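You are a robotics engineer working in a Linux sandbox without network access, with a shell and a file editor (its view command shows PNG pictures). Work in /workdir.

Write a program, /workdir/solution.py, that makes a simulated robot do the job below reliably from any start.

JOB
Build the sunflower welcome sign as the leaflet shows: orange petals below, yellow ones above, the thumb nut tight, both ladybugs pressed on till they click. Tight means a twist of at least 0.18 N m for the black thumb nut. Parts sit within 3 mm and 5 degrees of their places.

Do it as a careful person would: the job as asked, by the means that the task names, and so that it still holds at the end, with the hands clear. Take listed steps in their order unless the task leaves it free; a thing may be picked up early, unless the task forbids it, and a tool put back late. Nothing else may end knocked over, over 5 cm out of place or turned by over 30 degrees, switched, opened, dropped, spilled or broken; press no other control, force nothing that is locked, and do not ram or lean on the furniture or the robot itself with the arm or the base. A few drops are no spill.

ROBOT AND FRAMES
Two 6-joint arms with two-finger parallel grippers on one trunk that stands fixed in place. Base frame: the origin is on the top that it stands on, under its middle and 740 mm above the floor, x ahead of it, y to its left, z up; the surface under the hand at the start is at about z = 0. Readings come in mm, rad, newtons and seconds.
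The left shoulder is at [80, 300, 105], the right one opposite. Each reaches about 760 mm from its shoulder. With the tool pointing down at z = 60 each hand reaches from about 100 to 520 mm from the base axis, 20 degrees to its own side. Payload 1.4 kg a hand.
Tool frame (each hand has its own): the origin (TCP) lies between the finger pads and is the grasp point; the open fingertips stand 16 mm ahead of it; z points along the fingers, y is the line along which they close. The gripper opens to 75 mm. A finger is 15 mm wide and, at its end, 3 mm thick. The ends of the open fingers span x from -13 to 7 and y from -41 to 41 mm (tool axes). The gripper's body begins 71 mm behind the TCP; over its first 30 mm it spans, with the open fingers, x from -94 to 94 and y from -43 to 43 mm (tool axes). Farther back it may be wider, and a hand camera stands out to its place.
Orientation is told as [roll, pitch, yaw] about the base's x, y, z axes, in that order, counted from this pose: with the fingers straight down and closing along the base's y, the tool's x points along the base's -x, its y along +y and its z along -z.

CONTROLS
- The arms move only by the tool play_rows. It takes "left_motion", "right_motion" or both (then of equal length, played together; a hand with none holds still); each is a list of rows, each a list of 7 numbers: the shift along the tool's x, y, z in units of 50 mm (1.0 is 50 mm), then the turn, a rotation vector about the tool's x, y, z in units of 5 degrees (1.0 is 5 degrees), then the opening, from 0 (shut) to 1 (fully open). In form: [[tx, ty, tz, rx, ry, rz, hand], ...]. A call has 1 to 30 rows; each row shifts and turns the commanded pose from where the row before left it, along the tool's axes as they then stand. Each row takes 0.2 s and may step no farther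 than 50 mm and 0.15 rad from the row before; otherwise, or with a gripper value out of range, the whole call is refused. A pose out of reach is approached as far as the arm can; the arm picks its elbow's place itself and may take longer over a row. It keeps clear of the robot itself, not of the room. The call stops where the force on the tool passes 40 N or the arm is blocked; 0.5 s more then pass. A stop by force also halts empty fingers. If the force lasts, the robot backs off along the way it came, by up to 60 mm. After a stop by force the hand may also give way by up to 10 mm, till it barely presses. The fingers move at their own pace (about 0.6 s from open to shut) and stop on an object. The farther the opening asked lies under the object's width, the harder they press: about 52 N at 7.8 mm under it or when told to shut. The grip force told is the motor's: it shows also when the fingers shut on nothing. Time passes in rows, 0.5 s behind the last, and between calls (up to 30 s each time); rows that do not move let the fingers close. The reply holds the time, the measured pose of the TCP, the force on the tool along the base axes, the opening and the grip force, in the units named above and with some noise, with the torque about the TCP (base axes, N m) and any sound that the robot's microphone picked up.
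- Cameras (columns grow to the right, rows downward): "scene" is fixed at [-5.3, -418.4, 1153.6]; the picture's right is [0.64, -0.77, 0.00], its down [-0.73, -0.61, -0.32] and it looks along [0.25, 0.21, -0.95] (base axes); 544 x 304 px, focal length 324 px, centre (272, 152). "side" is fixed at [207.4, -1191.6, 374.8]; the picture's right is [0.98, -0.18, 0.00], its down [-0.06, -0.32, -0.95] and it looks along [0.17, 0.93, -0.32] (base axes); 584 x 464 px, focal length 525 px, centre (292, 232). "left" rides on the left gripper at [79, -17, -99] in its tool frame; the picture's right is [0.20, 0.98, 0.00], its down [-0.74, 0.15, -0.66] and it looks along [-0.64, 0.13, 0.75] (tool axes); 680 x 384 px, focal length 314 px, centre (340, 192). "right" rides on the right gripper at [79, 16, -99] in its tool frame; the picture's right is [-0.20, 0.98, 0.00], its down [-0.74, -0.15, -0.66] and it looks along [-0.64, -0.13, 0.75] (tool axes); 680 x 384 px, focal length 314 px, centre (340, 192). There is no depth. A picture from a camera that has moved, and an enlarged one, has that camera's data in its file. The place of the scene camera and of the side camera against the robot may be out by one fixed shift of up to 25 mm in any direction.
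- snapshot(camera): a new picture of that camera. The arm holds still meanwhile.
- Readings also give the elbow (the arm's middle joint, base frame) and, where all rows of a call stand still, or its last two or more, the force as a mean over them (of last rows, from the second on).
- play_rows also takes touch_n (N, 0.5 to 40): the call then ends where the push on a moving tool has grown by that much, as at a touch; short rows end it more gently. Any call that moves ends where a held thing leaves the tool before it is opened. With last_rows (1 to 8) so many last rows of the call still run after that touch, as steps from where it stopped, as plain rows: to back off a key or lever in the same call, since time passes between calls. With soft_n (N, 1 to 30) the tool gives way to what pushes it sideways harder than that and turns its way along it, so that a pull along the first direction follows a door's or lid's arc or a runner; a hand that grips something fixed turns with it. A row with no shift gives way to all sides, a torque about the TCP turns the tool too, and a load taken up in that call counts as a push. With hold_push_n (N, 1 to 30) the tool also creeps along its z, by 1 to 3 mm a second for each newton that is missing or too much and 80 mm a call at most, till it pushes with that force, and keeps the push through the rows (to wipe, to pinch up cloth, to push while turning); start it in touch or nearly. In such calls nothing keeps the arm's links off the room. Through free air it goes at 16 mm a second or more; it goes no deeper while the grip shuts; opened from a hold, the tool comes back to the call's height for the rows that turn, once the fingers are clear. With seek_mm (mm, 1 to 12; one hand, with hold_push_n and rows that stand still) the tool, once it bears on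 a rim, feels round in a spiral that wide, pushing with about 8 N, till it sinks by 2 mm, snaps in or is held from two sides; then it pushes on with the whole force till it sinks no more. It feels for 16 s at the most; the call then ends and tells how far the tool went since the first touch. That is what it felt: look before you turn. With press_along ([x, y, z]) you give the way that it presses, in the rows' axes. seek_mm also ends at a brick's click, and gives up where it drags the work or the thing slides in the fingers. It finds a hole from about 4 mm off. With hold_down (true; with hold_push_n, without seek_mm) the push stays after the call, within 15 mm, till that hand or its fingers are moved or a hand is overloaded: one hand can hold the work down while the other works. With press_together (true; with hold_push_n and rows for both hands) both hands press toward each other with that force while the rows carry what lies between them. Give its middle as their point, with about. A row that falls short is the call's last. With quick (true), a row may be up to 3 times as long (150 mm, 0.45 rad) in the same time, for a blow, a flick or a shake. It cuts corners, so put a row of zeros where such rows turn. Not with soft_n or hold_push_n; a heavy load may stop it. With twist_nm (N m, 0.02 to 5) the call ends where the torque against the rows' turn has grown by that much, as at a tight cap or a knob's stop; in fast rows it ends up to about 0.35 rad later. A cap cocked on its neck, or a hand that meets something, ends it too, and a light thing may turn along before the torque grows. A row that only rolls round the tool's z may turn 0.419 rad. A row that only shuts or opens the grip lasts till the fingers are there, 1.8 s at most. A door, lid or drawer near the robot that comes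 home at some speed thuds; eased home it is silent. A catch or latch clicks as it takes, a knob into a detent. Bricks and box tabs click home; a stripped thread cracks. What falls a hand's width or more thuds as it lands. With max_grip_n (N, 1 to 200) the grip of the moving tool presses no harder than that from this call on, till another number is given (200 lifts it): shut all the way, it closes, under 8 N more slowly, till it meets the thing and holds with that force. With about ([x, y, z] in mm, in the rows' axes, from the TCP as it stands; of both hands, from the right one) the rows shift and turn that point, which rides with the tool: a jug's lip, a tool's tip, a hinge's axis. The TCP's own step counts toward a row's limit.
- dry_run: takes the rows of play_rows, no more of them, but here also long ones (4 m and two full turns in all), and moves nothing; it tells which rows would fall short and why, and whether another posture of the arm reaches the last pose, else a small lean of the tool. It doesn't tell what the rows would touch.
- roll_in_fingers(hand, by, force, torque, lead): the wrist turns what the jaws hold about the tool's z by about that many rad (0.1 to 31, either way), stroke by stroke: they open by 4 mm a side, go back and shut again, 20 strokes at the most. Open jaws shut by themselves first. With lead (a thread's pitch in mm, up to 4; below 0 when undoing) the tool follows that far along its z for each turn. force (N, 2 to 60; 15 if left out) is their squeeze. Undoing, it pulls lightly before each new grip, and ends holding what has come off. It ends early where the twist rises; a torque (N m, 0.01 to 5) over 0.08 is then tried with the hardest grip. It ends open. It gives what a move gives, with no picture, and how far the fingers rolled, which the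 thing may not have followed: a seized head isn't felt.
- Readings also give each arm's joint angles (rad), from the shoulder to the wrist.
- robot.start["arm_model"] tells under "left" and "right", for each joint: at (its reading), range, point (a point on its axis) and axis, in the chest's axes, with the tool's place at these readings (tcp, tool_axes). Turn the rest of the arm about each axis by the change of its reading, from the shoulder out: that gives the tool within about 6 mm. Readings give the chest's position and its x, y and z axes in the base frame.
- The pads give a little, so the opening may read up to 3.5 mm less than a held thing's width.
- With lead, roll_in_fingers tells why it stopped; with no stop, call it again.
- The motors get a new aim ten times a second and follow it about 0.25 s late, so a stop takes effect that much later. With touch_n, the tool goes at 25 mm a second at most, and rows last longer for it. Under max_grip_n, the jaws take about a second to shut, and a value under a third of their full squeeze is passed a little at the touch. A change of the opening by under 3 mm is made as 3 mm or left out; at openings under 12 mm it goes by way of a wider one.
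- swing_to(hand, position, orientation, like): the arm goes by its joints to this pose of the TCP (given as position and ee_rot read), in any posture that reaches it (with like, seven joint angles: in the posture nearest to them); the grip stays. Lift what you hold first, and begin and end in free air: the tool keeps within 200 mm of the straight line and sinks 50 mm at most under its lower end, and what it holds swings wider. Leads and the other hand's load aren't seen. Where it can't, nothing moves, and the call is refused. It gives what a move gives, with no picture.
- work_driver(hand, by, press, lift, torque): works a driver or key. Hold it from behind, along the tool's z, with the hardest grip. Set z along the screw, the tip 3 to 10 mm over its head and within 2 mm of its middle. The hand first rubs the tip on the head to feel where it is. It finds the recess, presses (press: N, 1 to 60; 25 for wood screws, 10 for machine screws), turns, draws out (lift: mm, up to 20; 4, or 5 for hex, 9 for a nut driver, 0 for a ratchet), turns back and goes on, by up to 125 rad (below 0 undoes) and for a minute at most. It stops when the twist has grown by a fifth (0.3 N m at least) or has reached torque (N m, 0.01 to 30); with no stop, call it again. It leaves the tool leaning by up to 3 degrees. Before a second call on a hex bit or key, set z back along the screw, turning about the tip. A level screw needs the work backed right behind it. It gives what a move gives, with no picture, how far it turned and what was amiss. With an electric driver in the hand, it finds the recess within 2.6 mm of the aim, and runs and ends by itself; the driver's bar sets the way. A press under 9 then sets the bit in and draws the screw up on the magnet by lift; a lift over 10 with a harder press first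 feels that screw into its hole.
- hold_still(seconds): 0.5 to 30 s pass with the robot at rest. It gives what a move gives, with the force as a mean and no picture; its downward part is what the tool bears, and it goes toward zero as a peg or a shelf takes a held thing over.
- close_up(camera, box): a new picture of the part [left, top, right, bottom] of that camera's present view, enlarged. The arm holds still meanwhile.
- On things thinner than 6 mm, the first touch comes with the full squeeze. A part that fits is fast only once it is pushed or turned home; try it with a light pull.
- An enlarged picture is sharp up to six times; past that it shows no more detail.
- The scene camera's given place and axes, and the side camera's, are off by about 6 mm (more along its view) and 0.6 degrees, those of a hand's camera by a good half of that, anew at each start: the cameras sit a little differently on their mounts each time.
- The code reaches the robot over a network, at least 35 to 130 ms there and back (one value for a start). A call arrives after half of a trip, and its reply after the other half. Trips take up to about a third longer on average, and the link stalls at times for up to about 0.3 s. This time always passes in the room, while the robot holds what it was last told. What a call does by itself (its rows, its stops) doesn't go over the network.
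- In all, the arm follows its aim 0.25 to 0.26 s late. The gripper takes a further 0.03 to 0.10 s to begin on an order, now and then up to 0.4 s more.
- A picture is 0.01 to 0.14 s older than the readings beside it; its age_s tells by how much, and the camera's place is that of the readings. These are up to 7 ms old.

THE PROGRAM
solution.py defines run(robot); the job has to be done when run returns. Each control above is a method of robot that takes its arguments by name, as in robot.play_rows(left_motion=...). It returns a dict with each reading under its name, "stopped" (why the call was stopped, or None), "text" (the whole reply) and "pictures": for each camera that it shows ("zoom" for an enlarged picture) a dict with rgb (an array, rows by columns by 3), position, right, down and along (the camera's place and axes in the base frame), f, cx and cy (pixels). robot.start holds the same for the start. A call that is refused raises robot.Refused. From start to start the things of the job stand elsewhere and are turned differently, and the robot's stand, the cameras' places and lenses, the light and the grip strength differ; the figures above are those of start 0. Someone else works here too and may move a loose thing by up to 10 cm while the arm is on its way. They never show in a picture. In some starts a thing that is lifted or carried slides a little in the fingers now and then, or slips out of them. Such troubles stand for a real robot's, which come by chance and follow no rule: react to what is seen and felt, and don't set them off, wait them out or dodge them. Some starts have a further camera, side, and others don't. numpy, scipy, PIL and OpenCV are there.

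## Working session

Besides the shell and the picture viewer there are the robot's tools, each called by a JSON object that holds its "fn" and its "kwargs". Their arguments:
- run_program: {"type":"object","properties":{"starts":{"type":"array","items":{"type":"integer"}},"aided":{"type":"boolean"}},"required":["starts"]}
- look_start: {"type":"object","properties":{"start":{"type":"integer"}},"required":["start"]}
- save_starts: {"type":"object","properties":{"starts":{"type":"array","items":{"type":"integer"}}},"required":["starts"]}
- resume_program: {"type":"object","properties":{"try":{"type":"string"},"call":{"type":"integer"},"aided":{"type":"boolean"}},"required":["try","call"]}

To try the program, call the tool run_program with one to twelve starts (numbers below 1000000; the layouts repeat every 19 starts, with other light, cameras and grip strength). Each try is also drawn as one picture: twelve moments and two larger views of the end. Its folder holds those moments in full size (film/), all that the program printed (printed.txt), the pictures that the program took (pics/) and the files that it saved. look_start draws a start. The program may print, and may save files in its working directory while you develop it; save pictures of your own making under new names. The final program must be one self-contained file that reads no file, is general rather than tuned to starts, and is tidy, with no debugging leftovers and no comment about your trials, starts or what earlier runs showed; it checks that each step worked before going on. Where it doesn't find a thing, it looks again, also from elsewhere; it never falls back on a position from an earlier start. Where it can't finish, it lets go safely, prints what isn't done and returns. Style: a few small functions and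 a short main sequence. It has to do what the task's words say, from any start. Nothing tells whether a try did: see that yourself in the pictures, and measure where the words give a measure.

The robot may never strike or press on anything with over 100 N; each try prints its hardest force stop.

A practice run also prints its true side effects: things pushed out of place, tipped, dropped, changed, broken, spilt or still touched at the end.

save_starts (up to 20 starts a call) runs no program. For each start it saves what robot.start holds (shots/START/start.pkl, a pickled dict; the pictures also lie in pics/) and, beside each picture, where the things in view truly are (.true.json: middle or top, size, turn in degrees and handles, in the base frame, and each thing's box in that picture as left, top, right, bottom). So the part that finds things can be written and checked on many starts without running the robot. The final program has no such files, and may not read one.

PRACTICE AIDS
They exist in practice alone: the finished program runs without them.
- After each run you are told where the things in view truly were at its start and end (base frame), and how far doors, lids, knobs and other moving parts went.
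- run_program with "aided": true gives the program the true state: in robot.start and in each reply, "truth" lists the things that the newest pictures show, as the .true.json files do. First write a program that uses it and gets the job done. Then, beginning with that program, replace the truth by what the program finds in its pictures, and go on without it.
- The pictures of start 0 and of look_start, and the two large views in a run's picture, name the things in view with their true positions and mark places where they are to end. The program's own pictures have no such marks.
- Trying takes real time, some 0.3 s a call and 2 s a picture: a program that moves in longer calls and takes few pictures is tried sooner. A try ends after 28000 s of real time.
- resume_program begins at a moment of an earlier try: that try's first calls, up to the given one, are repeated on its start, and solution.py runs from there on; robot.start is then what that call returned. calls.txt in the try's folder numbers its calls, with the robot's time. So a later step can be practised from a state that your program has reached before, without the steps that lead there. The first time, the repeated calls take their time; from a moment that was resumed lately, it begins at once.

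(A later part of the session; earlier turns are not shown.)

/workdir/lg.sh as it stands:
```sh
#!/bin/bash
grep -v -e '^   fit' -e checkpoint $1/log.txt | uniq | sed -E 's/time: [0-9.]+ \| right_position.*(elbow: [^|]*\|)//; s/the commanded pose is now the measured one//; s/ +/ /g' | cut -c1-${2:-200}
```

{"fn": "run_program", "kwargs": {"starts": [9,7,3,2,12,6]}}

```text
start 9: the program ran to its end; ended at 1369 s after 523 calls; force stops 0; side effects: none; picture: runs/025_start9/film.png
truly, at the start (base frame, mm): blue sign board middle [338.0, -228.0, 39.0], turned -88.0 degrees; orange petal middle [247.0, 323.0, 6.0], turned 71.0 degrees; orange petal middle [265.0, 66.0, 6.0], turned -12.0 degrees; orange petal middle [377.0, 0.0, 6.0], turned -1.0 degrees; orange petal middle [378.0, 89.0, 6.0], turned 0.0 degrees; orange petal middle [580.0, 214.0, 6.0], turned 0.0 degrees; orange petal middle [502.0, -71.0, 6.0], turned -91.0 degrees; star plate middle [411.0, -521.0, 8.0], turned -89.0 degrees; yellow petal middle [151.0, 14.0, 6.0], turned 71.0 degrees; yellow petal middle [121.0, 152.0, 6.0], turned -147.0 degrees; yellow petal middle [237.0, 168.0, 6.0], turned 153.0 degrees; yellow petal middle [376.0, 342.0, 6.0], turned -53.0 degrees; yellow petal middle [465.0, 212.0, 6.0], turned -177.0 degrees; yellow petal middle [501.0, 64.0, 6.0], turned 107.0 degrees; brown seed disc middle [231.0, -485.0, 11.0], turned -91.0 degrees; green wooden leaf middle [79.0, -605.0, 6.0], turned -163.0 degrees
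truly, at the end (base frame, mm): blue sign board middle [338.0, -229.0, 39.0], turned -88.0 degrees; orange petal middle [397.0, -205.0, 21.0], turned -28.0 degrees; orange petal middle [277.0, -210.0, 21.0], turned -148.0 degrees; orange petal middle [338.0, -243.0, 21.0], turned -88.0 degrees; orange petal middle [333.0, -103.0, 21.0], turned 93.0 degrees; orange petal middle [395.0, -135.0, 21.0], turned 32.0 degrees; orange petal middle [274.0, -140.0, 21.0], turned 152.0 degrees; star plate middle [336.0, -173.0, 35.0], turned -27.0 degrees; yellow petal middle [301.0, -118.0, 38.0], turned 122.0 degrees; yellow petal middle [121.0, 152.0, 6.0], turned -147.0 degrees; yellow petal middle [237.0, 168.0, 6.0], turned 153.0 degrees; yellow petal middle [376.0, 342.0, 6.0], turned -53.0 degrees; yellow petal middle [465.0, 212.0, 6.0], turned -177.0 degrees; yellow petal middle [501.0, 64.0, 6.0], turned 107.0 degrees; brown seed disc middle [335.0, -172.0, 55.0], turned -27.0 degrees; green wooden leaf middle [272.0, -341.0, 22.0], turned -106.0 degrees

start 7: the program ran to its end; ended at 1509 s after 567 calls; force stops 0; side effects: none; picture: runs/025_start7/film.png
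truly, at the start (base frame, mm): blue sign board middle [328.0, -218.0, 39.0], turned -92.0 degrees; orange petal middle [135.0, -213.0, 6.0], turned -81.0 degrees; orange petal middle [344.0, 36.0, 6.0], turned 1.0 degrees; orange petal middle [387.0, 124.0, 6.0], turned 31.0 degrees; orange petal middle [264.0, 302.0, 6.0], turned -127.0 degrees; orange petal middle [517.0, -192.0, 6.0], turned 65.0 degrees; orange petal middle [221.0, 77.0, 6.0], turned -96.0 degrees; star plate middle [357.0, -548.0, 8.0], turned -91.0 degrees; yellow petal middle [514.0, 344.0, 6.0], turned 65.0 degrees; yellow petal middle [273.0, 189.0, 6.0], turned -109.0 degrees; yellow petal middle [425.0, 376.0, 6.0], turned 91.0 degrees; yellow petal middle [508.0, 182.0, 6.0], turned -121.0 degrees; yellow petal middle [661.0, 66.0, 6.0], turned -28.0 degrees; yellow petal middle [356.0, 238.0, 6.0], turned -99.0 degrees; brown seed disc middle [182.0, -502.0, 11.0], turned -38.0 degrees; green wooden leaf middle [43.0, -554.0, 6.0], turned 98.0 degrees
truly, at the end (base frame, mm): blue sign board middle [329.0, -218.0, 39.0], turned -92.0 degrees; orange petal middle [272.0, -124.0, 21.0], turned 148.0 degrees; orange petal middle [333.0, -92.0, 21.0], turned 88.0 degrees; orange petal middle [392.0, -129.0, 21.0], turned 29.0 degrees; orange petal middle [329.0, -232.0, 21.0], turned -92.0 degrees; orange petal middle [391.0, -199.0, 21.0], turned -32.0 degrees; orange petal middle [269.0, -195.0, 21.0], turned -152.0 degrees; star plate middle [331.0, -162.0, 35.0], turned -30.0 degrees; yellow petal middle [535.0, 336.0, 6.0], turned 66.0 degrees; yellow petal middle [299.0, -218.0, 38.0], turned -119.0 degrees; yellow petal middle [425.0, 376.0, 6.0], turned 91.0 degrees; yellow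 petal middle [266.0, -162.0, 38.0], turned 178.0 degrees; yellow petal middle [661.0, 66.0, 6.0], turned -28.0 degrees; yellow petal middle [298.0, -106.0, 38.0], turned 120.0 degrees; brown seed disc middle [331.0, -162.0, 55.0], turned 50.0 degrees; green wooden leaf middle [256.0, -326.0, 22.0], turned -110.0 degrees

start 3: the program ran to its end; ended at 1906 s after 912 calls; force stops 0; side effects: none; picture: runs/025_start3/film.png
truly, at the start (base frame, mm): blue sign board middle [330.0, -120.0, 39.0], turned -90.0 degrees; orange petal middle [380.0, 119.0, 6.0], turned -4.0 degrees; orange petal middle [111.0, -68.0, 6.0], turned 83.0 degrees; orange petal middle [529.0, -148.0, 6.0], turned -60.0 degrees; orange petal middle [361.0, 200.0, 6.0], turned 12.0 degrees; orange petal middle [615.0, 263.0, 6.0], turned 109.0 degrees; orange petal middle [497.0, 129.0, 6.0], turned 17.0 degrees; star plate middle [419.0, -410.0, 8.0], turned -118.0 degrees; yellow petal middle [81.0, 118.0, 6.0], turned 159.0 degrees; yellow petal middle [353.0, 305.0, 6.0], turned -117.0 degrees; yellow petal middle [215.0, 259.0, 6.0], turned -26.0 degrees; yellow petal middle [231.0, 370.0, 6.0], turned -152.0 degrees; yellow petal middle [330.0, 459.0, 6.0], turned -69.0 degrees; yellow petal middle [481.0, 298.0, 6.0], turned 106.0 degrees; brown seed disc middle [218.0, -390.0, 11.0], turned 2.0 degrees; green wooden leaf middle [102.0, -459.0, 6.0], turned 72.0 degrees
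truly, at the end (base frame, mm): blue sign board middle [330.0, -120.0, 39.0], turned -90.0 degrees; orange petal middle [270.0, -99.0, 21.0], turned -150.0 degrees; orange petal middle [270.0, -29.0, 21.0], turned 150.0 degrees; orange petal middle [390.0, -99.0, 21.0], turned -30.0 degrees; orange petal middle [355.0, 295.0, 17.0], turned -37.0 degrees; orange petal middle [575.0, 246.0, 22.0], turned 107.0 degrees; orange petal middle [331.0, -134.0, 21.0], turned -90.0 degrees; star plate middle [330.0, -64.0, 35.0], turned 151.0 degrees; yellow petal middle [298.0, -120.0, 38.0], turned -121.0 degrees; yellow petal middle [353.0, 305.0, 6.0], turned -117.0 degrees; yellow petal middle [361.0, -7.0, 38.0], turned 62.0 degrees; yellow petal middle [363.0, -119.0, 38.0], turned -60.0 degrees; yellow petal middle [296.0, -9.0, 38.0], turned 122.0 degrees; yellow petal middle [265.0, -64.0, 38.0], turned -180.0 degrees; brown seed disc middle [330.0, -63.0, 55.0], turned -179.0 degrees; green wooden leaf middle [261.0, -230.0, 22.0], turned -109.0 degrees

start 2: the program ran to its end; ended at 1672 s after 616 calls; force stops 0; side effects: sign bug0 is still touched; picture: runs/025_start2/film.png
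truly, at the start (base frame, mm): blue sign board middle [330.0, -320.0, 39.0], turned -90.0 degrees; orange petal middle [507.0, -186.0, 6.0], turned -90.0 degrees; orange petal middle [384.0, -88.0, 6.0], turned 176.0 degrees; orange petal middle [198.0, -49.0, 6.0], turned -84.0 degrees; orange petal middle [408.0, -2.0, 6.0], turned 5.0 degrees; orange petal middle [517.0, -350.0, 6.0], turned -114.0 degrees; orange petal middle [591.0, 17.0, 6.0], turned -102.0 degrees; star plate middle [326.0, -594.0, 8.0], turned -90.0 degrees; yellow petal middle [242.0, 67.0, 6.0], turned -10.0 degrees; yellow petal middle [146.0, 191.0, 6.0], turned 20.0 degrees; yellow petal middle [378.0, 63.0, 6.0], turned 0.0 degrees; yellow petal middle [401.0, 228.0, 6.0], turned -136.0 degrees; yellow petal middle [333.0, 139.0, 6.0], turned -2.0 degrees; yellow petal middle [547.0, 193.0, 6.0], turned 81.0 degrees; brown seed disc middle [120.0, -555.0, 11.0], turned 89.0 degrees; green wooden leaf middle [114.0, -721.0, 6.0], turned -106.0 degrees
truly, at the end (base frame, mm): blue sign board middle [332.0, -319.0, 39.0], turned -90.0 degrees; orange petal middle [393.0, -298.0, 21.0], turned -29.0 degrees; orange petal middle [272.0, -228.0, 21.0], turned 150.0 degrees; orange petal middle [271.0, -298.0, 21.0], turned -150.0 degrees; orange petal middle [332.0, -333.0, 21.0], turned -90.0 degrees; orange petal middle [332.0, -193.0, 21.0], turned 90.0 degrees; orange petal middle [393.0, -228.0, 21.0], turned 30.0 degrees; star plate middle [332.0, -263.0, 35.0], turned -29.0 degrees; yellow petal middle [267.0, -264.0, 38.0], turned -178.0 degrees; yellow petal middle [146.0, 191.0, 6.0], turned 20.0 degrees; yellow petal middle [397.0, -262.0, 38.0], turned 1.0 degrees;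 yellow petal middle [300.0, -319.0, 38.0], turned -121.0 degrees; yellow petal middle [299.0, -206.0, 38.0], turned 121.0 degrees; yellow petal middle [547.0, 193.0, 6.0], turned 81.0 degrees; brown seed disc middle [333.0, -263.0, 55.0], turned 30.0 degrees; green wooden leaf middle [114.0, -721.0, 6.0], turned -106.0 degrees

start 12: the program ran to its end; ended at 1708 s after 502 calls; force stops 0; side effects: none; picture: runs/025_start12/film.png
truly, at the start (base frame, mm): blue sign board middle [280.0, -270.0, 39.0], turned -90.0 degrees; orange petal middle [121.0, -10.0, 6.0], turned -153.0 degrees; orange petal middle [320.0, 288.0, 6.0], turned -18.0 degrees; orange petal middle [223.0, -13.0, 6.0], turned 81.0 degrees; orange petal middle [456.0, -126.0, 6.0], turned 102.0 degrees; orange petal middle [459.0, -22.0, 6.0], turned 175.0 degrees; orange petal middle [480.0, 296.0, 6.0], turned 157.0 degrees; star plate middle [351.0, -540.0, 8.0], turned -92.0 degrees; yellow petal middle [241.0, 112.0, 6.0], turned -21.0 degrees; yellow petal middle [189.0, 268.0, 6.0], turned -115.0 degrees; yellow petal middle [351.0, -20.0, 6.0], turned 127.0 degrees; yellow petal middle [348.0, 195.0, 6.0], turned -6.0 degrees; yellow petal middle [393.0, 114.0, 6.0], turned 14.0 degrees; yellow petal middle [543.0, 71.0, 6.0], turned 158.0 degrees; brown seed disc middle [69.0, -473.0, 11.0], turned 10.0 degrees; green wooden leaf middle [204.0, -733.0, 6.0], turned 66.0 degrees
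truly, at the end (base frame, mm): blue sign board middle [283.0, -267.0, 39.0], turned -90.0 degrees; orange petal middle [121.0, -10.0, 6.0], turned -153.0 degrees; orange petal middle [320.0, 288.0, 6.0], turned -18.0 degrees; orange petal middle [241.0, -230.0, 31.0], turned -31.0 degrees; orange petal middle [262.0, 6.0, 6.0], turned 131.0 degrees; orange petal middle [283.0, -282.0, 21.0], turned -90.0 degrees; orange petal middle [480.0, 296.0, 6.0], turned 157.0 degrees; star plate middle [171.0, -562.0, 8.0], turned 79.0 degrees; yellow petal middle [241.0, 112.0, 6.0], turned -21.0 degrees; yellow petal middle [189.0, 268.0, 6.0], turned -115.0 degrees; yellow petal middle [351.0, -20.0, 6.0], turned 127.0 degrees; yellow petal middle [348.0, 195.0, 6.0], turned -6.0 degrees; yellow petal middle [393.0, 114.0, 6.0], turned 14.0 degrees; yellow petal middle [543.0, 71.0, 6.0], turned 158.0 degrees; brown seed disc middle [284.0, -211.0, 47.0], turned 2.0 degrees; green wooden leaf middle [212.0, -377.0, 22.0], turned -109.0 degrees

start 6: the program ran to its end; ended at 1865 s after 595 calls; force stops 0; side effects: none; picture: runs/025_start6/film.png
truly, at the start (base frame, mm): blue sign board middle [288.0, -210.0, 39.0], turned -90.0 degrees; orange petal middle [253.0, 25.0, 6.0], turned -4.0 degrees; orange petal middle [260.0, 89.0, 6.0], turned 0.0 degrees; orange petal middle [369.0, 12.0, 6.0], turned -5.0 degrees; orange petal middle [382.0, 96.0, 6.0], turned -25.0 degrees; orange petal middle [516.0, 38.0, 6.0], turned 38.0 degrees; orange petal middle [506.0, -72.0, 6.0], turned 173.0 degrees; star plate middle [436.0, -514.0, 8.0], turned -94.0 degrees; yellow petal middle [130.0, 114.0, 6.0], turned -18.0 degrees; yellow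 petal middle [253.0, 315.0, 6.0], turned 153.0 degrees; yellow petal middle [404.0, 182.0, 6.0], turned 170.0 degrees; yellow petal middle [404.0, 280.0, 6.0], turned -162.0 degrees; yellow petal middle [506.0, 149.0, 6.0], turned -75.0 degrees; yellow petal middle [624.0, 274.0, 6.0], turned -43.0 degrees; brown seed disc middle [273.0, -506.0, 11.0], turned -88.0 degrees; green wooden leaf middle [133.0, -504.0, 6.0], turned 78.0 degrees
truly, at the end (base frame, mm): blue sign board middle [285.0, -199.0, 39.0], turned -90.0 degrees; orange petal middle [285.0, -214.0, 22.0], turned -89.0 degrees; orange petal middle [224.0, -108.0, 22.0], turned 150.0 degrees; orange petal middle [346.0, -178.0, 22.0], turned -30.0 degrees; orange petal middle [285.0, -73.0, 22.0], turned 90.0 degrees; orange petal middle [346.0, -108.0, 22.0], turned 31.0 degrees; orange petal middle [131.0, -1.0, 6.0], turned -116.0 degrees; star plate middle [285.0, -144.0, 35.0], turned -30.0 degrees; yellow petal middle [130.0, 114.0, 6.0], turned -18.0 degrees; yellow petal middle [253.0, 315.0, 6.0], turned 153.0 degrees; yellow petal middle [404.0, 182.0, 6.0], turned 170.0 degrees; yellow petal middle [404.0, 280.0, 6.0], turned -162.0 degrees; yellow petal middle [506.0, 149.0, 6.0], turned -75.0 degrees; yellow petal middle [624.0, 274.0, 6.0], turned -43.0 degrees; brown seed disc middle [285.0, -144.0, 55.0], turned 171.0 degrees; green wooden leaf middle [355.0, -309.0, 22.0], turned -72.0 degrees
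```

```bash
cd /workdir; ./lg.sh runs/025_start9 260 | grep -v -e '^ miss' -e '^ down'
```

```text
[1, 0, 6, 6, 2, 2, 1] [ 331.4 -223.1 -0. -0. -0. -87. ] 17.42659398
orange petal right cost 0.9 [254.3 72.4 -10.6] seat [ 269.9 -205.2 -147. ] tilt 0.0 64.4
 sits [-0. 0.3 -0.4 0.7 0.4 0.1] 1.0
orange petal right cost 1.5 [368.2 7.5 -0.4] seat [ 333.4 -236.7 -86.9] tilt 0.2 129.0
 sits [ 0.4 -0.3 0.3 1.2 0.2 -0.2] 0.9
orange petal right cost 2.3 [494.2 -61.3 -89.1] seat [ 268.1 -136.6 153.3] tilt 0.15 180.6
 sits [ 0.8 0.1 -0.3 5.5 2.3 0.1] 0.93
orange petal right cost 3.0 [366.7 93.5 0.2] seat [326. -98.1 93.3] tilt 0.4 238.1
 sits [ 0.5 0.4 -0.4 -0.5 -0.2 0.4] 0.99
orange petal left cost 4.9 [229.4 330.7 74.9] ferry [262.2 56.5 -27.7] tilt 0.15 293.1
orange petal right cost 1.1 [262.2 56.5 -27.7] seat [ 391.6 -198.1 -26.7] tilt 0.0 346.6
 sits [-0.4 -0.3 0.3 0. 0. 0. ] 0.95
orange petal left cost 5.1 [565.8 224.5 1.8] ferry [269.3 20.9 -31.8] tilt 0.4 403.6
orange petal right cost 1.1 [269.3 20.9 -31.8] seat [ 388.3 -128.5 33.4] tilt 0.0 456.7
 sits [-0.6 0.2 -0.3 -0. 0.1 0.1] 0.95
star plate right cost 1.0 [ 412.2 -514.7 2. ] seat [ 329.4 -167.3 63.5] tilt 0.0 513.8
 sits [-0.1 -0.2 0.5 -0.2 0.1 0. ] 0.91
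yellow petal right cost 0.9 [142.4 15.6 72.7] seat [ 293.1 -113. 123.5] tilt 0.0 578.3
 sits [ 0.6 -0.7 -1.6 -0.9 -1.5 -1.3] 0.99
yellow petal right cost 1.4 [ 107.7 155. -148.2] seat [ 264.1 -172.9 -175.6] tilt 0.2 638.5
 STOP 657.9 None tool [109.7 153.5 21.2 -48.8 162.1 5.6] q [1.42 0.75 1.18 1.05 1.7 0.87] F [-0.3, -4.8, -1.2] as the arm can: row 5 (row 5: the arm would meet the robot's body; short by 4.0 mm and 0.017 rad) | right joints allow a turn about the tool's z of: 
SETBACK the arm fell short
yellow petal right cost 1.4 [ 108.4 154.8 -146. ] seat [ 264.1 -172.8 -175.6] tilt 0.2 658.7
 STOP 669.5 None tool [109.9 154.8 23.8 -49.3 162.2 4.8] q [1.42 0.76 1.14 1.09 1.71 0.86] F [0.3, -3.1, 0.1] the arm can: row 15 (row 15: the arm would meet the robot's body; short by 4.0 mm and 0.017 rad) | right joints allow a turn about the tool's z of: [1
SETBACK the arm fell short
yellow petal right cost 1.4 [ 109.5 154.4 -146.1] seat [ 264.1 -172.8 -175.6] tilt 0.2 670.3
 STOP 685.1 None tool [110.5 155.1 21.7 -49.4 161.7 5.5] q [1.42 0.75 1.17 1.06 1.71 0.86] F [-0.5, -4.3, -0.6] as the arm can: row 3 (row 3: the arm would meet the robot's body; short by 4.0 mm and 0.017 rad) | right joints allow a turn about the tool's z of:
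SETBACK the arm fell short
yellow petal right cost 1.4 [ 109.5 154.1 -146. ] seat [ 264. -172.9 -175.5] tilt 0.2 685.9
 STOP 700.8 None tool [110.6 157.9 23.8 -48.5 162. 6.5] q [1.42 0.75 1.16 1.06 1.7 0.87] F [-0.4, -3.5, -0.9] as the arm can: row 3 (row 3: the arm would meet the robot's body; short by 5.0 mm and 0.035 rad) | right joints allow a turn about the tool's z of: [
SETBACK the arm fell short
seed disc right cost 1.0 [ 228. -487.2 0. ] seat [ 328.8 -167.5 63.5] tilt 0.0 701.5
 sits [ 0.2 -0.4 1.6 0.1 -0. -0. ] 0.92
thumb nut right cost 1.2 [ 237.2 -605. 0. ] seat [ 328. -168. -86.7] tilt 0.0 762.6
SETBACK the thumb nut is not where it was
thumb nut right cost 1.2 [ 239.6 -606.9 0. ] seat [ 328. -168. -86.7] tilt 0.0 802.9
SETBACK the thumb nut is not where it was
thumb nut right cost 1.2 [ 239.5 -607.5 0. ] seat [ 328. -168. -86.7] tilt 0.0 846.9
SETBACK the thumb nut is not where it was
leaf right cost 0.7 [ 79. -605.7 -161.2] seat [ 267.9 -337.8 -104.7] tilt 0.0 879.9
 sits [-0.2 -0.6 1.3 -1.6 -1.9 -0.5] 0.95
leaf right cost 2.2 [ 375.4 -647. 70.3] seat [ 407.3 -329.8 -68.7] tilt 0.0 940.0
 CIRCLE
 sits [-0.9 0.5 0.3 -0.6 0.6 -0.1] 0.97
ladybug right cost 1.8 [ 516.8 -232.4 0. ] seat [ 408. -328.5 -146.4] tilt 0.0 1011.2
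right joints allow a turn about the tool's z of: [1.745, -2.443]
chest position: [0.1, 0.0, 105.2]
chest axes: [[1.0, 0.0, 0.0001], [0.0, 1.0, 0.0], [-0.0001, 0.0, 1.0]]
 PRESS 12 {'seek_mm': 3} 1083.3 [-3.2, 0.3, 8.1] None chest axes: [[1.0, 0.0, 0.0001], [0.0, 1.0, -0.0001], [-0.0001, 0.0001, 1.0]]
 STOP 1095.9 stopped in row 15 (right hand): it sank and bears again, or is held from two sides; tool [ 410.8 -330.7 45.5 41.5 172.9 4.4] q [-0.17 0.46 1.58 1.05 1.52 0.34] F [1.4, 0.8, 3.2] .4, -7.7] | chest position: [0.1, 0.0, 105.2] | chest axes: [[1.0, 0.
 PRESS 20 {'seek_mm': 3} 1095.9 [1.4, 0.8, 3.2] stopped in row 15 (right hand): it sank and bears again, or is held from two sides; chest axes: [[1.0, 0.0, 0.0001], [0.0, 1.0, -0.0001], [-0.0001, 0.0001, 1.0]] | heard: snap | stopped in row 15 (right hand): it
 PRESS 30 {'seek_mm': 3} 1114.2 [-3.5, 2.2, 7.6] None chest axes: [[1.0, 0.0, 0.0001], [0.0, 1.0, -0.0001], [-0.0001, 0.0001, 1.0]]
 sits [ 0. -1.9 5.9 0.3 0.4 0. ] 1.0
ladybug right cost 4.2 [ 577.2 -472.8 -0. ] seat [ 268.8 -337.4 -56.6] tilt 0.4 1120.3
SETBACK the ladybug does not show in the fingers
ladybug right cost 1.6 [158.3 -33.8 103.7] seat [ 268.3 -336.8 -26.7] tilt 0.0 1205.0
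SETBACK the ladybug does not show in the fingers
ladybug right cost 1.6 [ 193.7 -455.1 -177.7] seat [ 269.2 -336.9 153.5] tilt 0.0 1272.6
right joints allow a turn about the tool's z of: [2.967, -1.396]
chest position: [0.1, 0.0, 105.2]
chest axes: [[1.0, 0.0, 0.0001], [0.0, 1.0, -0.0001], [-0.0001, 0.0001, 1.0]]
 STOP 1321.5 stopped in row 15 (right hand): it sank and bears again, or is held from two sides; tool [ 271.4 -335.3 44.8 52. -171.2 0.1] q [-0.06 -0.01 2.17 0.99 1.58 -0.61] F [1.0, 1.4, 3.5] .7, -7.8] | chest position: [0.1, 0.0, 105.2] | chest axes: [[1.0, 
 PRESS 12 {'seek_mm': 3} 1321.5 [1.0, 1.4, 3.5] stopped in row 15 (right hand): it sank and bears again, or is held from two sides; chest axes: [[1.0, 0.0, 0.0001], [0.0, 1.0, -0.0001], [-0.0001, 0.0001, 1.0]] | heard: snap | stopped in row 15 (right hand): it
 PRESS 20 {'seek_mm': 3} 1339.9 [-1.7, 0.9, 9.2] None chest axes: [[1.0, 0.0, 0.0001], [0.0, 1.0, -0.0001], [-0.0001, 0.0001, 1.0]]
 PRESS 30 {'seek_mm': 3} 1358.2 [-1.2, 0.9, 9.3] None chest axes: [[1.0, 0.0, 0.0001], [0.0, 1.0, -0.0001], [-0.0001, 0.0001, 1.0]]
 sits [0.9 1.1 5.2 0.3 0.8 0. ] 1.0
157.961535555
```

View /workdir/runs/025_start9/film.png

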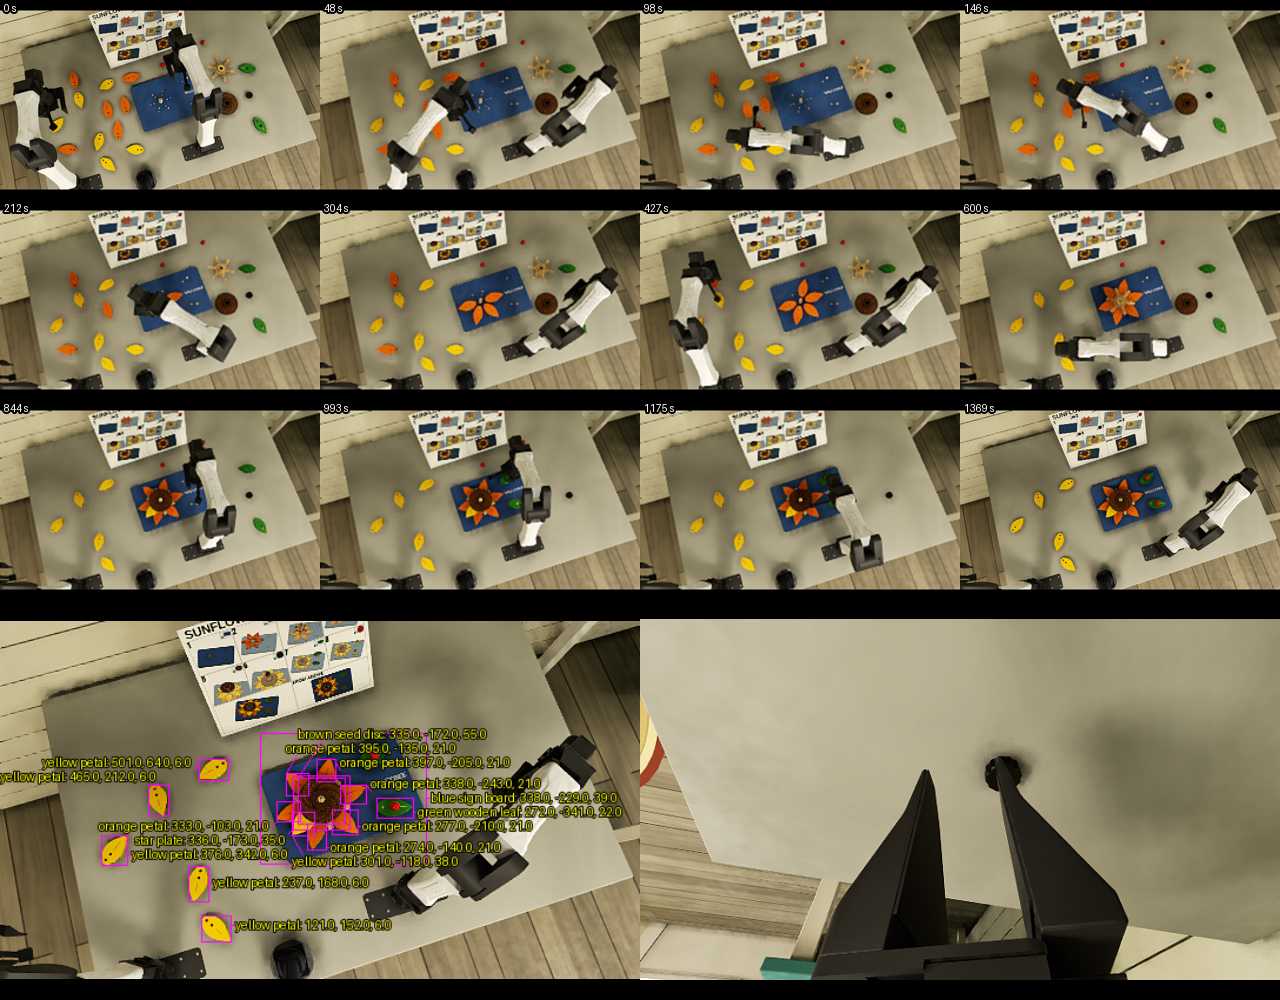

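```bash
cd /workdir; for s in 9 7 3 2 12 6; do ls -la --time-style=full-iso runs/025_start$s/film.png runs/025_start$s/log.txt | awk '{print $7,$9}'; done; ls -la --time-style=full-iso solution.py; cat > lg.sh <<'E'
#!/bin/bash
grep -v -e '^   fit' -e checkpoint -e '^chest' -e 'joints allow a turn.*\]$' $1/log.txt | uniq | sed -E 's/time: [0-9.]+ \| right_position.*(elbow: [^|]*\|)//; s/the commanded pose is now the measured one//; s/chest axes: \[\[[^|]*\]\]//; s/chest position: [^|]*\|//; s/ +/ /g' | cut -c1-${2:-200}
E
for s in 7 3; do echo "#### $s"; ./lg.sh runs/025_start$s 230 | grep -v -e '^ miss' -e '^ down'; done
```

```text
00:00:00.000000000 runs/025_start9/film.png
01:55:51.020611604 runs/025_start9/log.txt
00:00:00.000000000 runs/025_start7/film.png
02:00:59.772597738 runs/025_start7/log.txt
00:00:00.000000000 runs/025_start3/film.png
02:10:28.734927046 runs/025_start3/log.txt
00:00:00.000000000 runs/025_start2/film.png
02:04:39.212587883 runs/025_start2/log.txt
00:00:00.000000000 runs/025_start12/film.png
02:05:31.644585529 runs/025_start12/log.txt
00:00:00.000000000 runs/025_start6/film.png
02:12:07.160567766 runs/025_start6/log.txt
-rw-r--r-- 1 agent agent 69623 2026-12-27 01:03:44.800447134 +0000 solution.py
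#### 7
[1, 1, 6, 6, 2, 2, 1] [ 325.2 -217.3 -0. 0. 0. -92.2] 16.398205656
orange petal right cost 1.3 [219.8 78.2 -96.5] seat [ 265.6 -194. -152.2] tilt 0.2 59.3
 sits [ 0.1 -0.1 -0.2 0. 0.2 -0. ] 0.94
orange petal right cost 1.6 [343.4 37.7 1.8] seat [331.2 -91.2 87.9] tilt 0.2 128.6
 CIRCLE
 CIRCLE
 sits [ 0.4 0.1 -0.5 -0.7 -0.3 -0.2] 0.97
orange petal right cost 1.6 [ 515.6 -192.8 65. ] seat [ 388.3 -198.3 -32.1] tilt 0.2 235.0
 sits [ 0.5 0.4 -0.3 0.5 0.2 -0.1] 0.95
orange petal left cost 2.0 [ 263.5 306.8 -126.8] seat [ 269.1 -124.5 148. ] tilt 0.2 284.5
SETBACK the way is out of reach
orange petal left cost 1.7 [ 287. 301. -164.5] seat [ 269.5 -125.4 147.7] tilt 0.2 350.6
 CIRCLE
SETBACK the way is out of reach
 STOP 414.2 stopped in row 3 (left hand): the held thing left the tool; tool [160.2 123.9 62.4 -33.4 171.5 0.9] q [ 0.92 -0.25 2.28 1.05 1.63 1.31] F [-1.3, 2.5, -0.3] joints allow a turn about the tool's z of: [3.665, -0.698] | |
SETBACK stopped in row 3 (left hand): the held thing left the tool; 
orange petal right cost 3.0 [386.7 124.6 31.5] seat [ 390.2 -130.1 27.6] tilt 0.4 415.0
 sits [-0. -0.2 -0.1 -0.4 0.1 0.5] 0.99
orange petal left cost 4.4 [ 129.5 -211.6 -82.3] drag [ 174.5 -133.6 -82.3] tilt 0.35 471.9
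 PRESS 4 {} 501.3 [0.7, -3.0, 4.3] None 
 PRESS 4 {} 505.0 [-0.7, -4.4, 1.9] None 
orange petal right cost 3.3 [ 152.1 -195.8 -76.4] seat [ 269.9 -125.9 148.1] tilt 0.15 515.5
 CIRCLE
 sits [-0.2 -0.6 -0.2 0.2 -0.5 -0.7] 1.0
orange petal right cost 1.4 [ 160.2 120.5 -154.9] seat [ 325.2 -232.5 -92. ] tilt 0.2 612.4
 CIRCLE
 sits [-0.2 0.4 -0.5 0.7 0.3 0. ] 0.95
star plate right cost 1.0 [ 354. -552.9 -0.7] seat [ 329.1 -162.7 57.8] tilt 0.0 709.2
 sits [ 0.4 -0.6 0.3 0. 0.2 -0.1] 0.9
yellow petal right cost 2.8 [ 278.9 192.7 -110.6] seat [ 294.2 -217.7 -122.3] tilt 0.4 773.1
 sits [-2. 0.4 -1.9 0.4 0.8 -0.1] 0.98
yellow petal left cost 3.1 [370. 296.8 -97.8] seat [ 298.8 -105.8 118.3] tilt 0.4 833.6
 sits [-1.4 -0.5 -1.3 -0.5 0.3 -0.2] 0.94
yellow petal left cost 3.1 [432. 385.2 92.2] seat [ 264.1 -160.3 178.4] tilt 0.15 891.8
SETBACK the yellow petal is not where it was
yellow petal left cost 3.0 [418.4 381.1 88.3] seat [ 264.1 -160.2 178.4] tilt 0.15 903.4
SETBACK the yellow petal is not where it was
yellow petal left cost 3.2 [ 510.3 183.5 -120.9] seat [ 264. -160.1 178.4] tilt 0.15 909.3
 sits [-0.6 -0.6 -2.1 -0.5 -0.3 -1.7] 0.92
yellow petal left cost 4.0 [501.3 346.4 65.9] ferry [126.6 -24.8 -95. ] tilt 0.2 964.5
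SETBACK the fingers did not get the yellow petal squarely
yellow petal left cost 3.1 [418.9 382.5 91.7] seat [ 360.6 -107.3 59.6] tilt 0.28 1000.9
SETBACK the yellow petal is not where it was
seed disc right cost 1.0 [ 176.6 -506.1 -0. ] seat [ 328.3 -162.8 87.7] tilt 0.0 1008.7
 sits [-1. -0.8 1.7 0.4 0.1 -0. ] 0.96
thumb nut right cost 3.3 [ 472.5 -628.5 -0. ] seat [ 326.7 -163.1 57.7] tilt 0.4 1069.3
 STOP 1147.0 the grip shut on nothing tool [ 322.9 -171.5 93.8 -129.2 93.3 -13.8] q [ 0.63 -0.22 2.21 0.75 1.62 -1.3 ] F [-0.2, 0.3, 0.1] nt angles: [0.632, -0.222, 0.0, 2.206, 0.75, 1.623, -1.299] | right_elbow: [28.8, -321.9, 36
 ROLL 1147.0 [ -5.1 -5. 11.3 -26.7 15.4 74.7] time: 1147.0 | left_position: [193.3, 541.5, 133.8] | left_ee_rot: [-0.032, -0.042, 1.107] | left_force: [0.9, 1.0, 0.7] | left_mean force: [0.17, 0.29, -0.09] | left_ft_torque: [-0.02
 sits [-0.4 5. 0. -1. -0.1 -0. ] 0.06
leaf right cost 1.0 [ 35.8 -556.6 95.7] seat [ 251.1 -325. -110.5] tilt 0.15 1153.5
 CIRCLE
 sits [ 0.2 0.6 0.8 1.6 -1.3 0.6] 0.99
leaf right cost 3.0 [ 365.2 -716.1 -98.4] seat [ 390.9 -331.3 -74.2] tilt 0.4 1252.5
 sits [-1.1 0.2 0.6 -0.7 -0. 0.2] 0.91
ladybug right cost 1.9 [ 232. -740.5 -0. ] seat [ 252.7 -325.7 117.9] tilt 0.15 1308.8
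right_elbow: [73.9, -304.9, 369.1]
 STOP 1358.0 stopped in row 10 (right hand): it sank and bears again, or is held from two sides; tool [ 254. -328.7 46. -88.8 -148. -7. ] q [-0.37 -0.02 2.21 1.06 1.47 0.68] F [0.3, -0.7, 3.6] .3, -0.2, -0.9] | | heard: snap | sto
 PRESS 12 {'seek_mm': 3} 1358.0 [0.3, -0.7, 3.6] stopped in row 10 (right hand): it sank and bears again, or is held from two sides; | heard: snap | stopped in row 10 (right hand): it sank and bears again, or is held from two side
 PRESS 20 {'seek_mm': 3} 1376.3 [-2.0, 1.1, 7.1] None 
 PRESS 30 {'seek_mm': 3} 1394.7 [-0.8, 1.1, 6.0] None 
 sits [ 0.3 -0.4 3.6 1.7 0.1 -0. ] 0.85
ladybug right cost 5.4 [ 524.2 -606.6 -0. ] seat [ 391.1 -331.7 27.9] tilt 0.55 1400.8
right_elbow: [80.0, -302.1, 369.0]
 STOP 1462.7 stopped in row 9 (right hand): it sank and bears again, or is held from two sides; tool [ 389.4 -330.6 46. 2.5 151.9 -1.6] q [-0.09 0. 2.18 0.45 1.56 -0.08] F [-1.1, 0.0, 2.4] -0.2, 0.2, -0.9] | | heard: snap | stoppe
 PRESS 12 {'seek_mm': 3} 1462.7 [-1.1, 0.0, 2.4] stopped in row 9 (right hand): it sank and bears again, or is held from two sides; | heard: snap | stopped in row 9 (right hand): it sank and bears again, or is held from two sides;
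 PRESS 20 {'seek_mm': 3} 1481.0 [-8.1, -0.1, 9.6] None 
 PRESS 30 {'seek_mm': 3} 1499.4 [-2.7, 0.7, 10.8] None 
 sits [-1.6 1.3 3.5 -1.3 -2.2 0. ] 0.96
118.619989679
#### 3
[1, 1, 5, 6, 2, 2, 1] [ 333.7 -122.9 -0. 0. 0. -90.6] 15.339778723
orange petal right cost 0.9 [114.9 -68.5 82.3] seat [274.2 -31.3 149.4] tilt 0.0 54.7
 CIRCLE
 sits [ 0.1 -0.4 -0.6 -1.2 -0.3 0.1] 0.99
orange petal left cost 2.6 [366.8 195.2 10.1] seat [ 273. -101.4 -150.5] tilt 0.0 155.6
 STOP 193.9 stopped in row 6 (left hand): the held thing left the tool; tool [364.4 175. 127.7 4.6 168.2 -5.9] q [0.34 0.18 1.62 1.16 1.55 0.26] F [0.2, -0.5, 0.7] joints allow a turn about the tool's z of: [2.443, -1.745] | | sto
SETBACK stopped in row 6 (left hand): the held thing left the tool; 
orange petal left cost 2.6 [384.1 115.8 -4.6] seat [ 272.4 -101.6 -150.4] tilt 0.0 194.8
 sits [ 0. 0.4 -0.7 1.3 -0.6 -0.2] 0.99
orange petal left cost 3.3 [501.9 124.9 16. ] seat [ 334.3 -138.5 -90.6] tilt 0.4 251.9
 sits [ 0.8 0.2 -0.3 0.5 -0. -0.1] 0.92
orange petal right cost 5.3 [ 532.3 -154.9 -60.2] ferry [ 269.1 -542.3 -126.6] tilt 0.28 315.7
orange petal right cost 1.1 [ 269.1 -542.3 -126.6] seat [ 392.5 -106.5 -30.8] tilt 0.0 377.4
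 CIRCLE
 sits [-0.3 -0.1 0. -0.2 -0.3 0.3] 0.88
orange petal left cost 6.9 [624.6 255. 105.2] drag [512. 190. 105.2] tilt 0.4 450.1
 PRESS 4 {} 480.3 [1.5, -1.2, 4.0] None 
 PRESS 4 {} 485.2 [4.3, -0.3, 1.0] None 
star plate right cost 1.3 [ 417.5 -417.4 31.4] seat [331.4 -69.3 -60.6] tilt 0.15 504.1
 sits [ 0.3 0.2 -0. 0.3 0.1 0.1] 0.84
yellow petal right cost 1.2 [ 85.8 114.2 155.8] seat [ 299.2 -124.7 -120.4] tilt 0.0 659.0
 CIRCLE
 CIRCLE
 CIRCLE
SETBACK the yellow petal does not go down
yellow petal right cost 0.8 [151.9 -82.6 -20.4] seat [ 299.7 -125.3 -119.8] tilt 0.0 814.7
 sits [-0.7 0. -2.5 0.8 1.4 -1.2] 0.99
yellow petal left cost 1.6 [325.7 464. -69.4] seat [298.3 -13.5 121.2] tilt 0.2 870.7
SETBACK the yellow petal is not where it was
yellow petal left cost 1.6 [339.3 457.4 -69.7] seat [298.4 -13.5 121.2] tilt 0.2 884.4
 CIRCLE
 sits [-1.2 0.4 -2.3 -0.8 1. 0.7] 0.97
yellow petal left cost 1.8 [487.8 291.3 105.1] seat [ 267.3 -70.5 -179.8] tilt 0.2 942.7
 sits [-0.8 0.1 -3. 0.4 1.4 -0.4] 0.93
yellow petal left cost 2.7 [222.5 255.5 -29.1] seat [363.3 -12.8 60.7] tilt 0.28 996.9
 CIRCLE
 sits [ 0.6 0.8 -2.2 -1.5 -0.8 0.8] 0.99
yellow petal left cost 3.7 [ 238.2 368. -152.4] ferry [120.8 62.1 96.5] tilt 0.0 1056.0
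yellow petal right cost 1.1 [120.8 62.1 96.5] seat [ 363.7 -128.2 -60.5] tilt 0.0 1105.6
 sits [ 0.1 0.1 -1.4 0.4 -1.3 -0.3] 0.93
SETBACK no yellow petal is in sight
seed disc right cost 1.2 [ 215.6 -391.4 0. ] seat [331.9 -68.3 179.2] tilt 0.15 1387.1
 sits [-0.7 -0.3 1.4 -0.1 -0. 0. ] 0.94
thumb nut right cost 1.6 [ 347.6 -624.1 -0. ] seat [331.1 -68.3 89.4] tilt 0.15 1454.6
SETBACK the thumb nut is not where it was
thumb nut right cost 1.5 [ 349.3 -626.5 0. ] seat [331. -68.5 -60.6] tilt 0.15 1485.9
SETBACK the thumb nut is not where it was
thumb nut right cost 1.7 [ 349.6 -626.4 0. ] seat [331. -68.4 119.4] tilt 0.2 1535.7
SETBACK the thumb nut is not where it was
leaf right cost 1.5 [ 98.2 -462. 71.8] seat [ 259.6 -233.8 -108.6] tilt 0.15 1577.2
 STOP 1648.5 stopped in row 6 (right hand): the held thing left the tool; tool [ 261. -225.8 44. 100.9 -139.7 8.7] q [ 0.56 0.08 2.12 1.07 1.64 -0.71] F [-0.1, -1.9, 1.2] joints allow a turn about the tool's z of: [2.967, -1.396] 
SETBACK stopped in row 6 (right hand): the held thing left the tool; 
leaf right cost 1.6 [ 516.4 -265.6 -25. ] seat [ 398.5 -236.2 -72.7] tilt 0.2 1649.3
 sits [-1.1 0.8 1.3 -0. 0.6 -0. ] 0.89
SETBACK no leaf is in sight
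364.878551016
```

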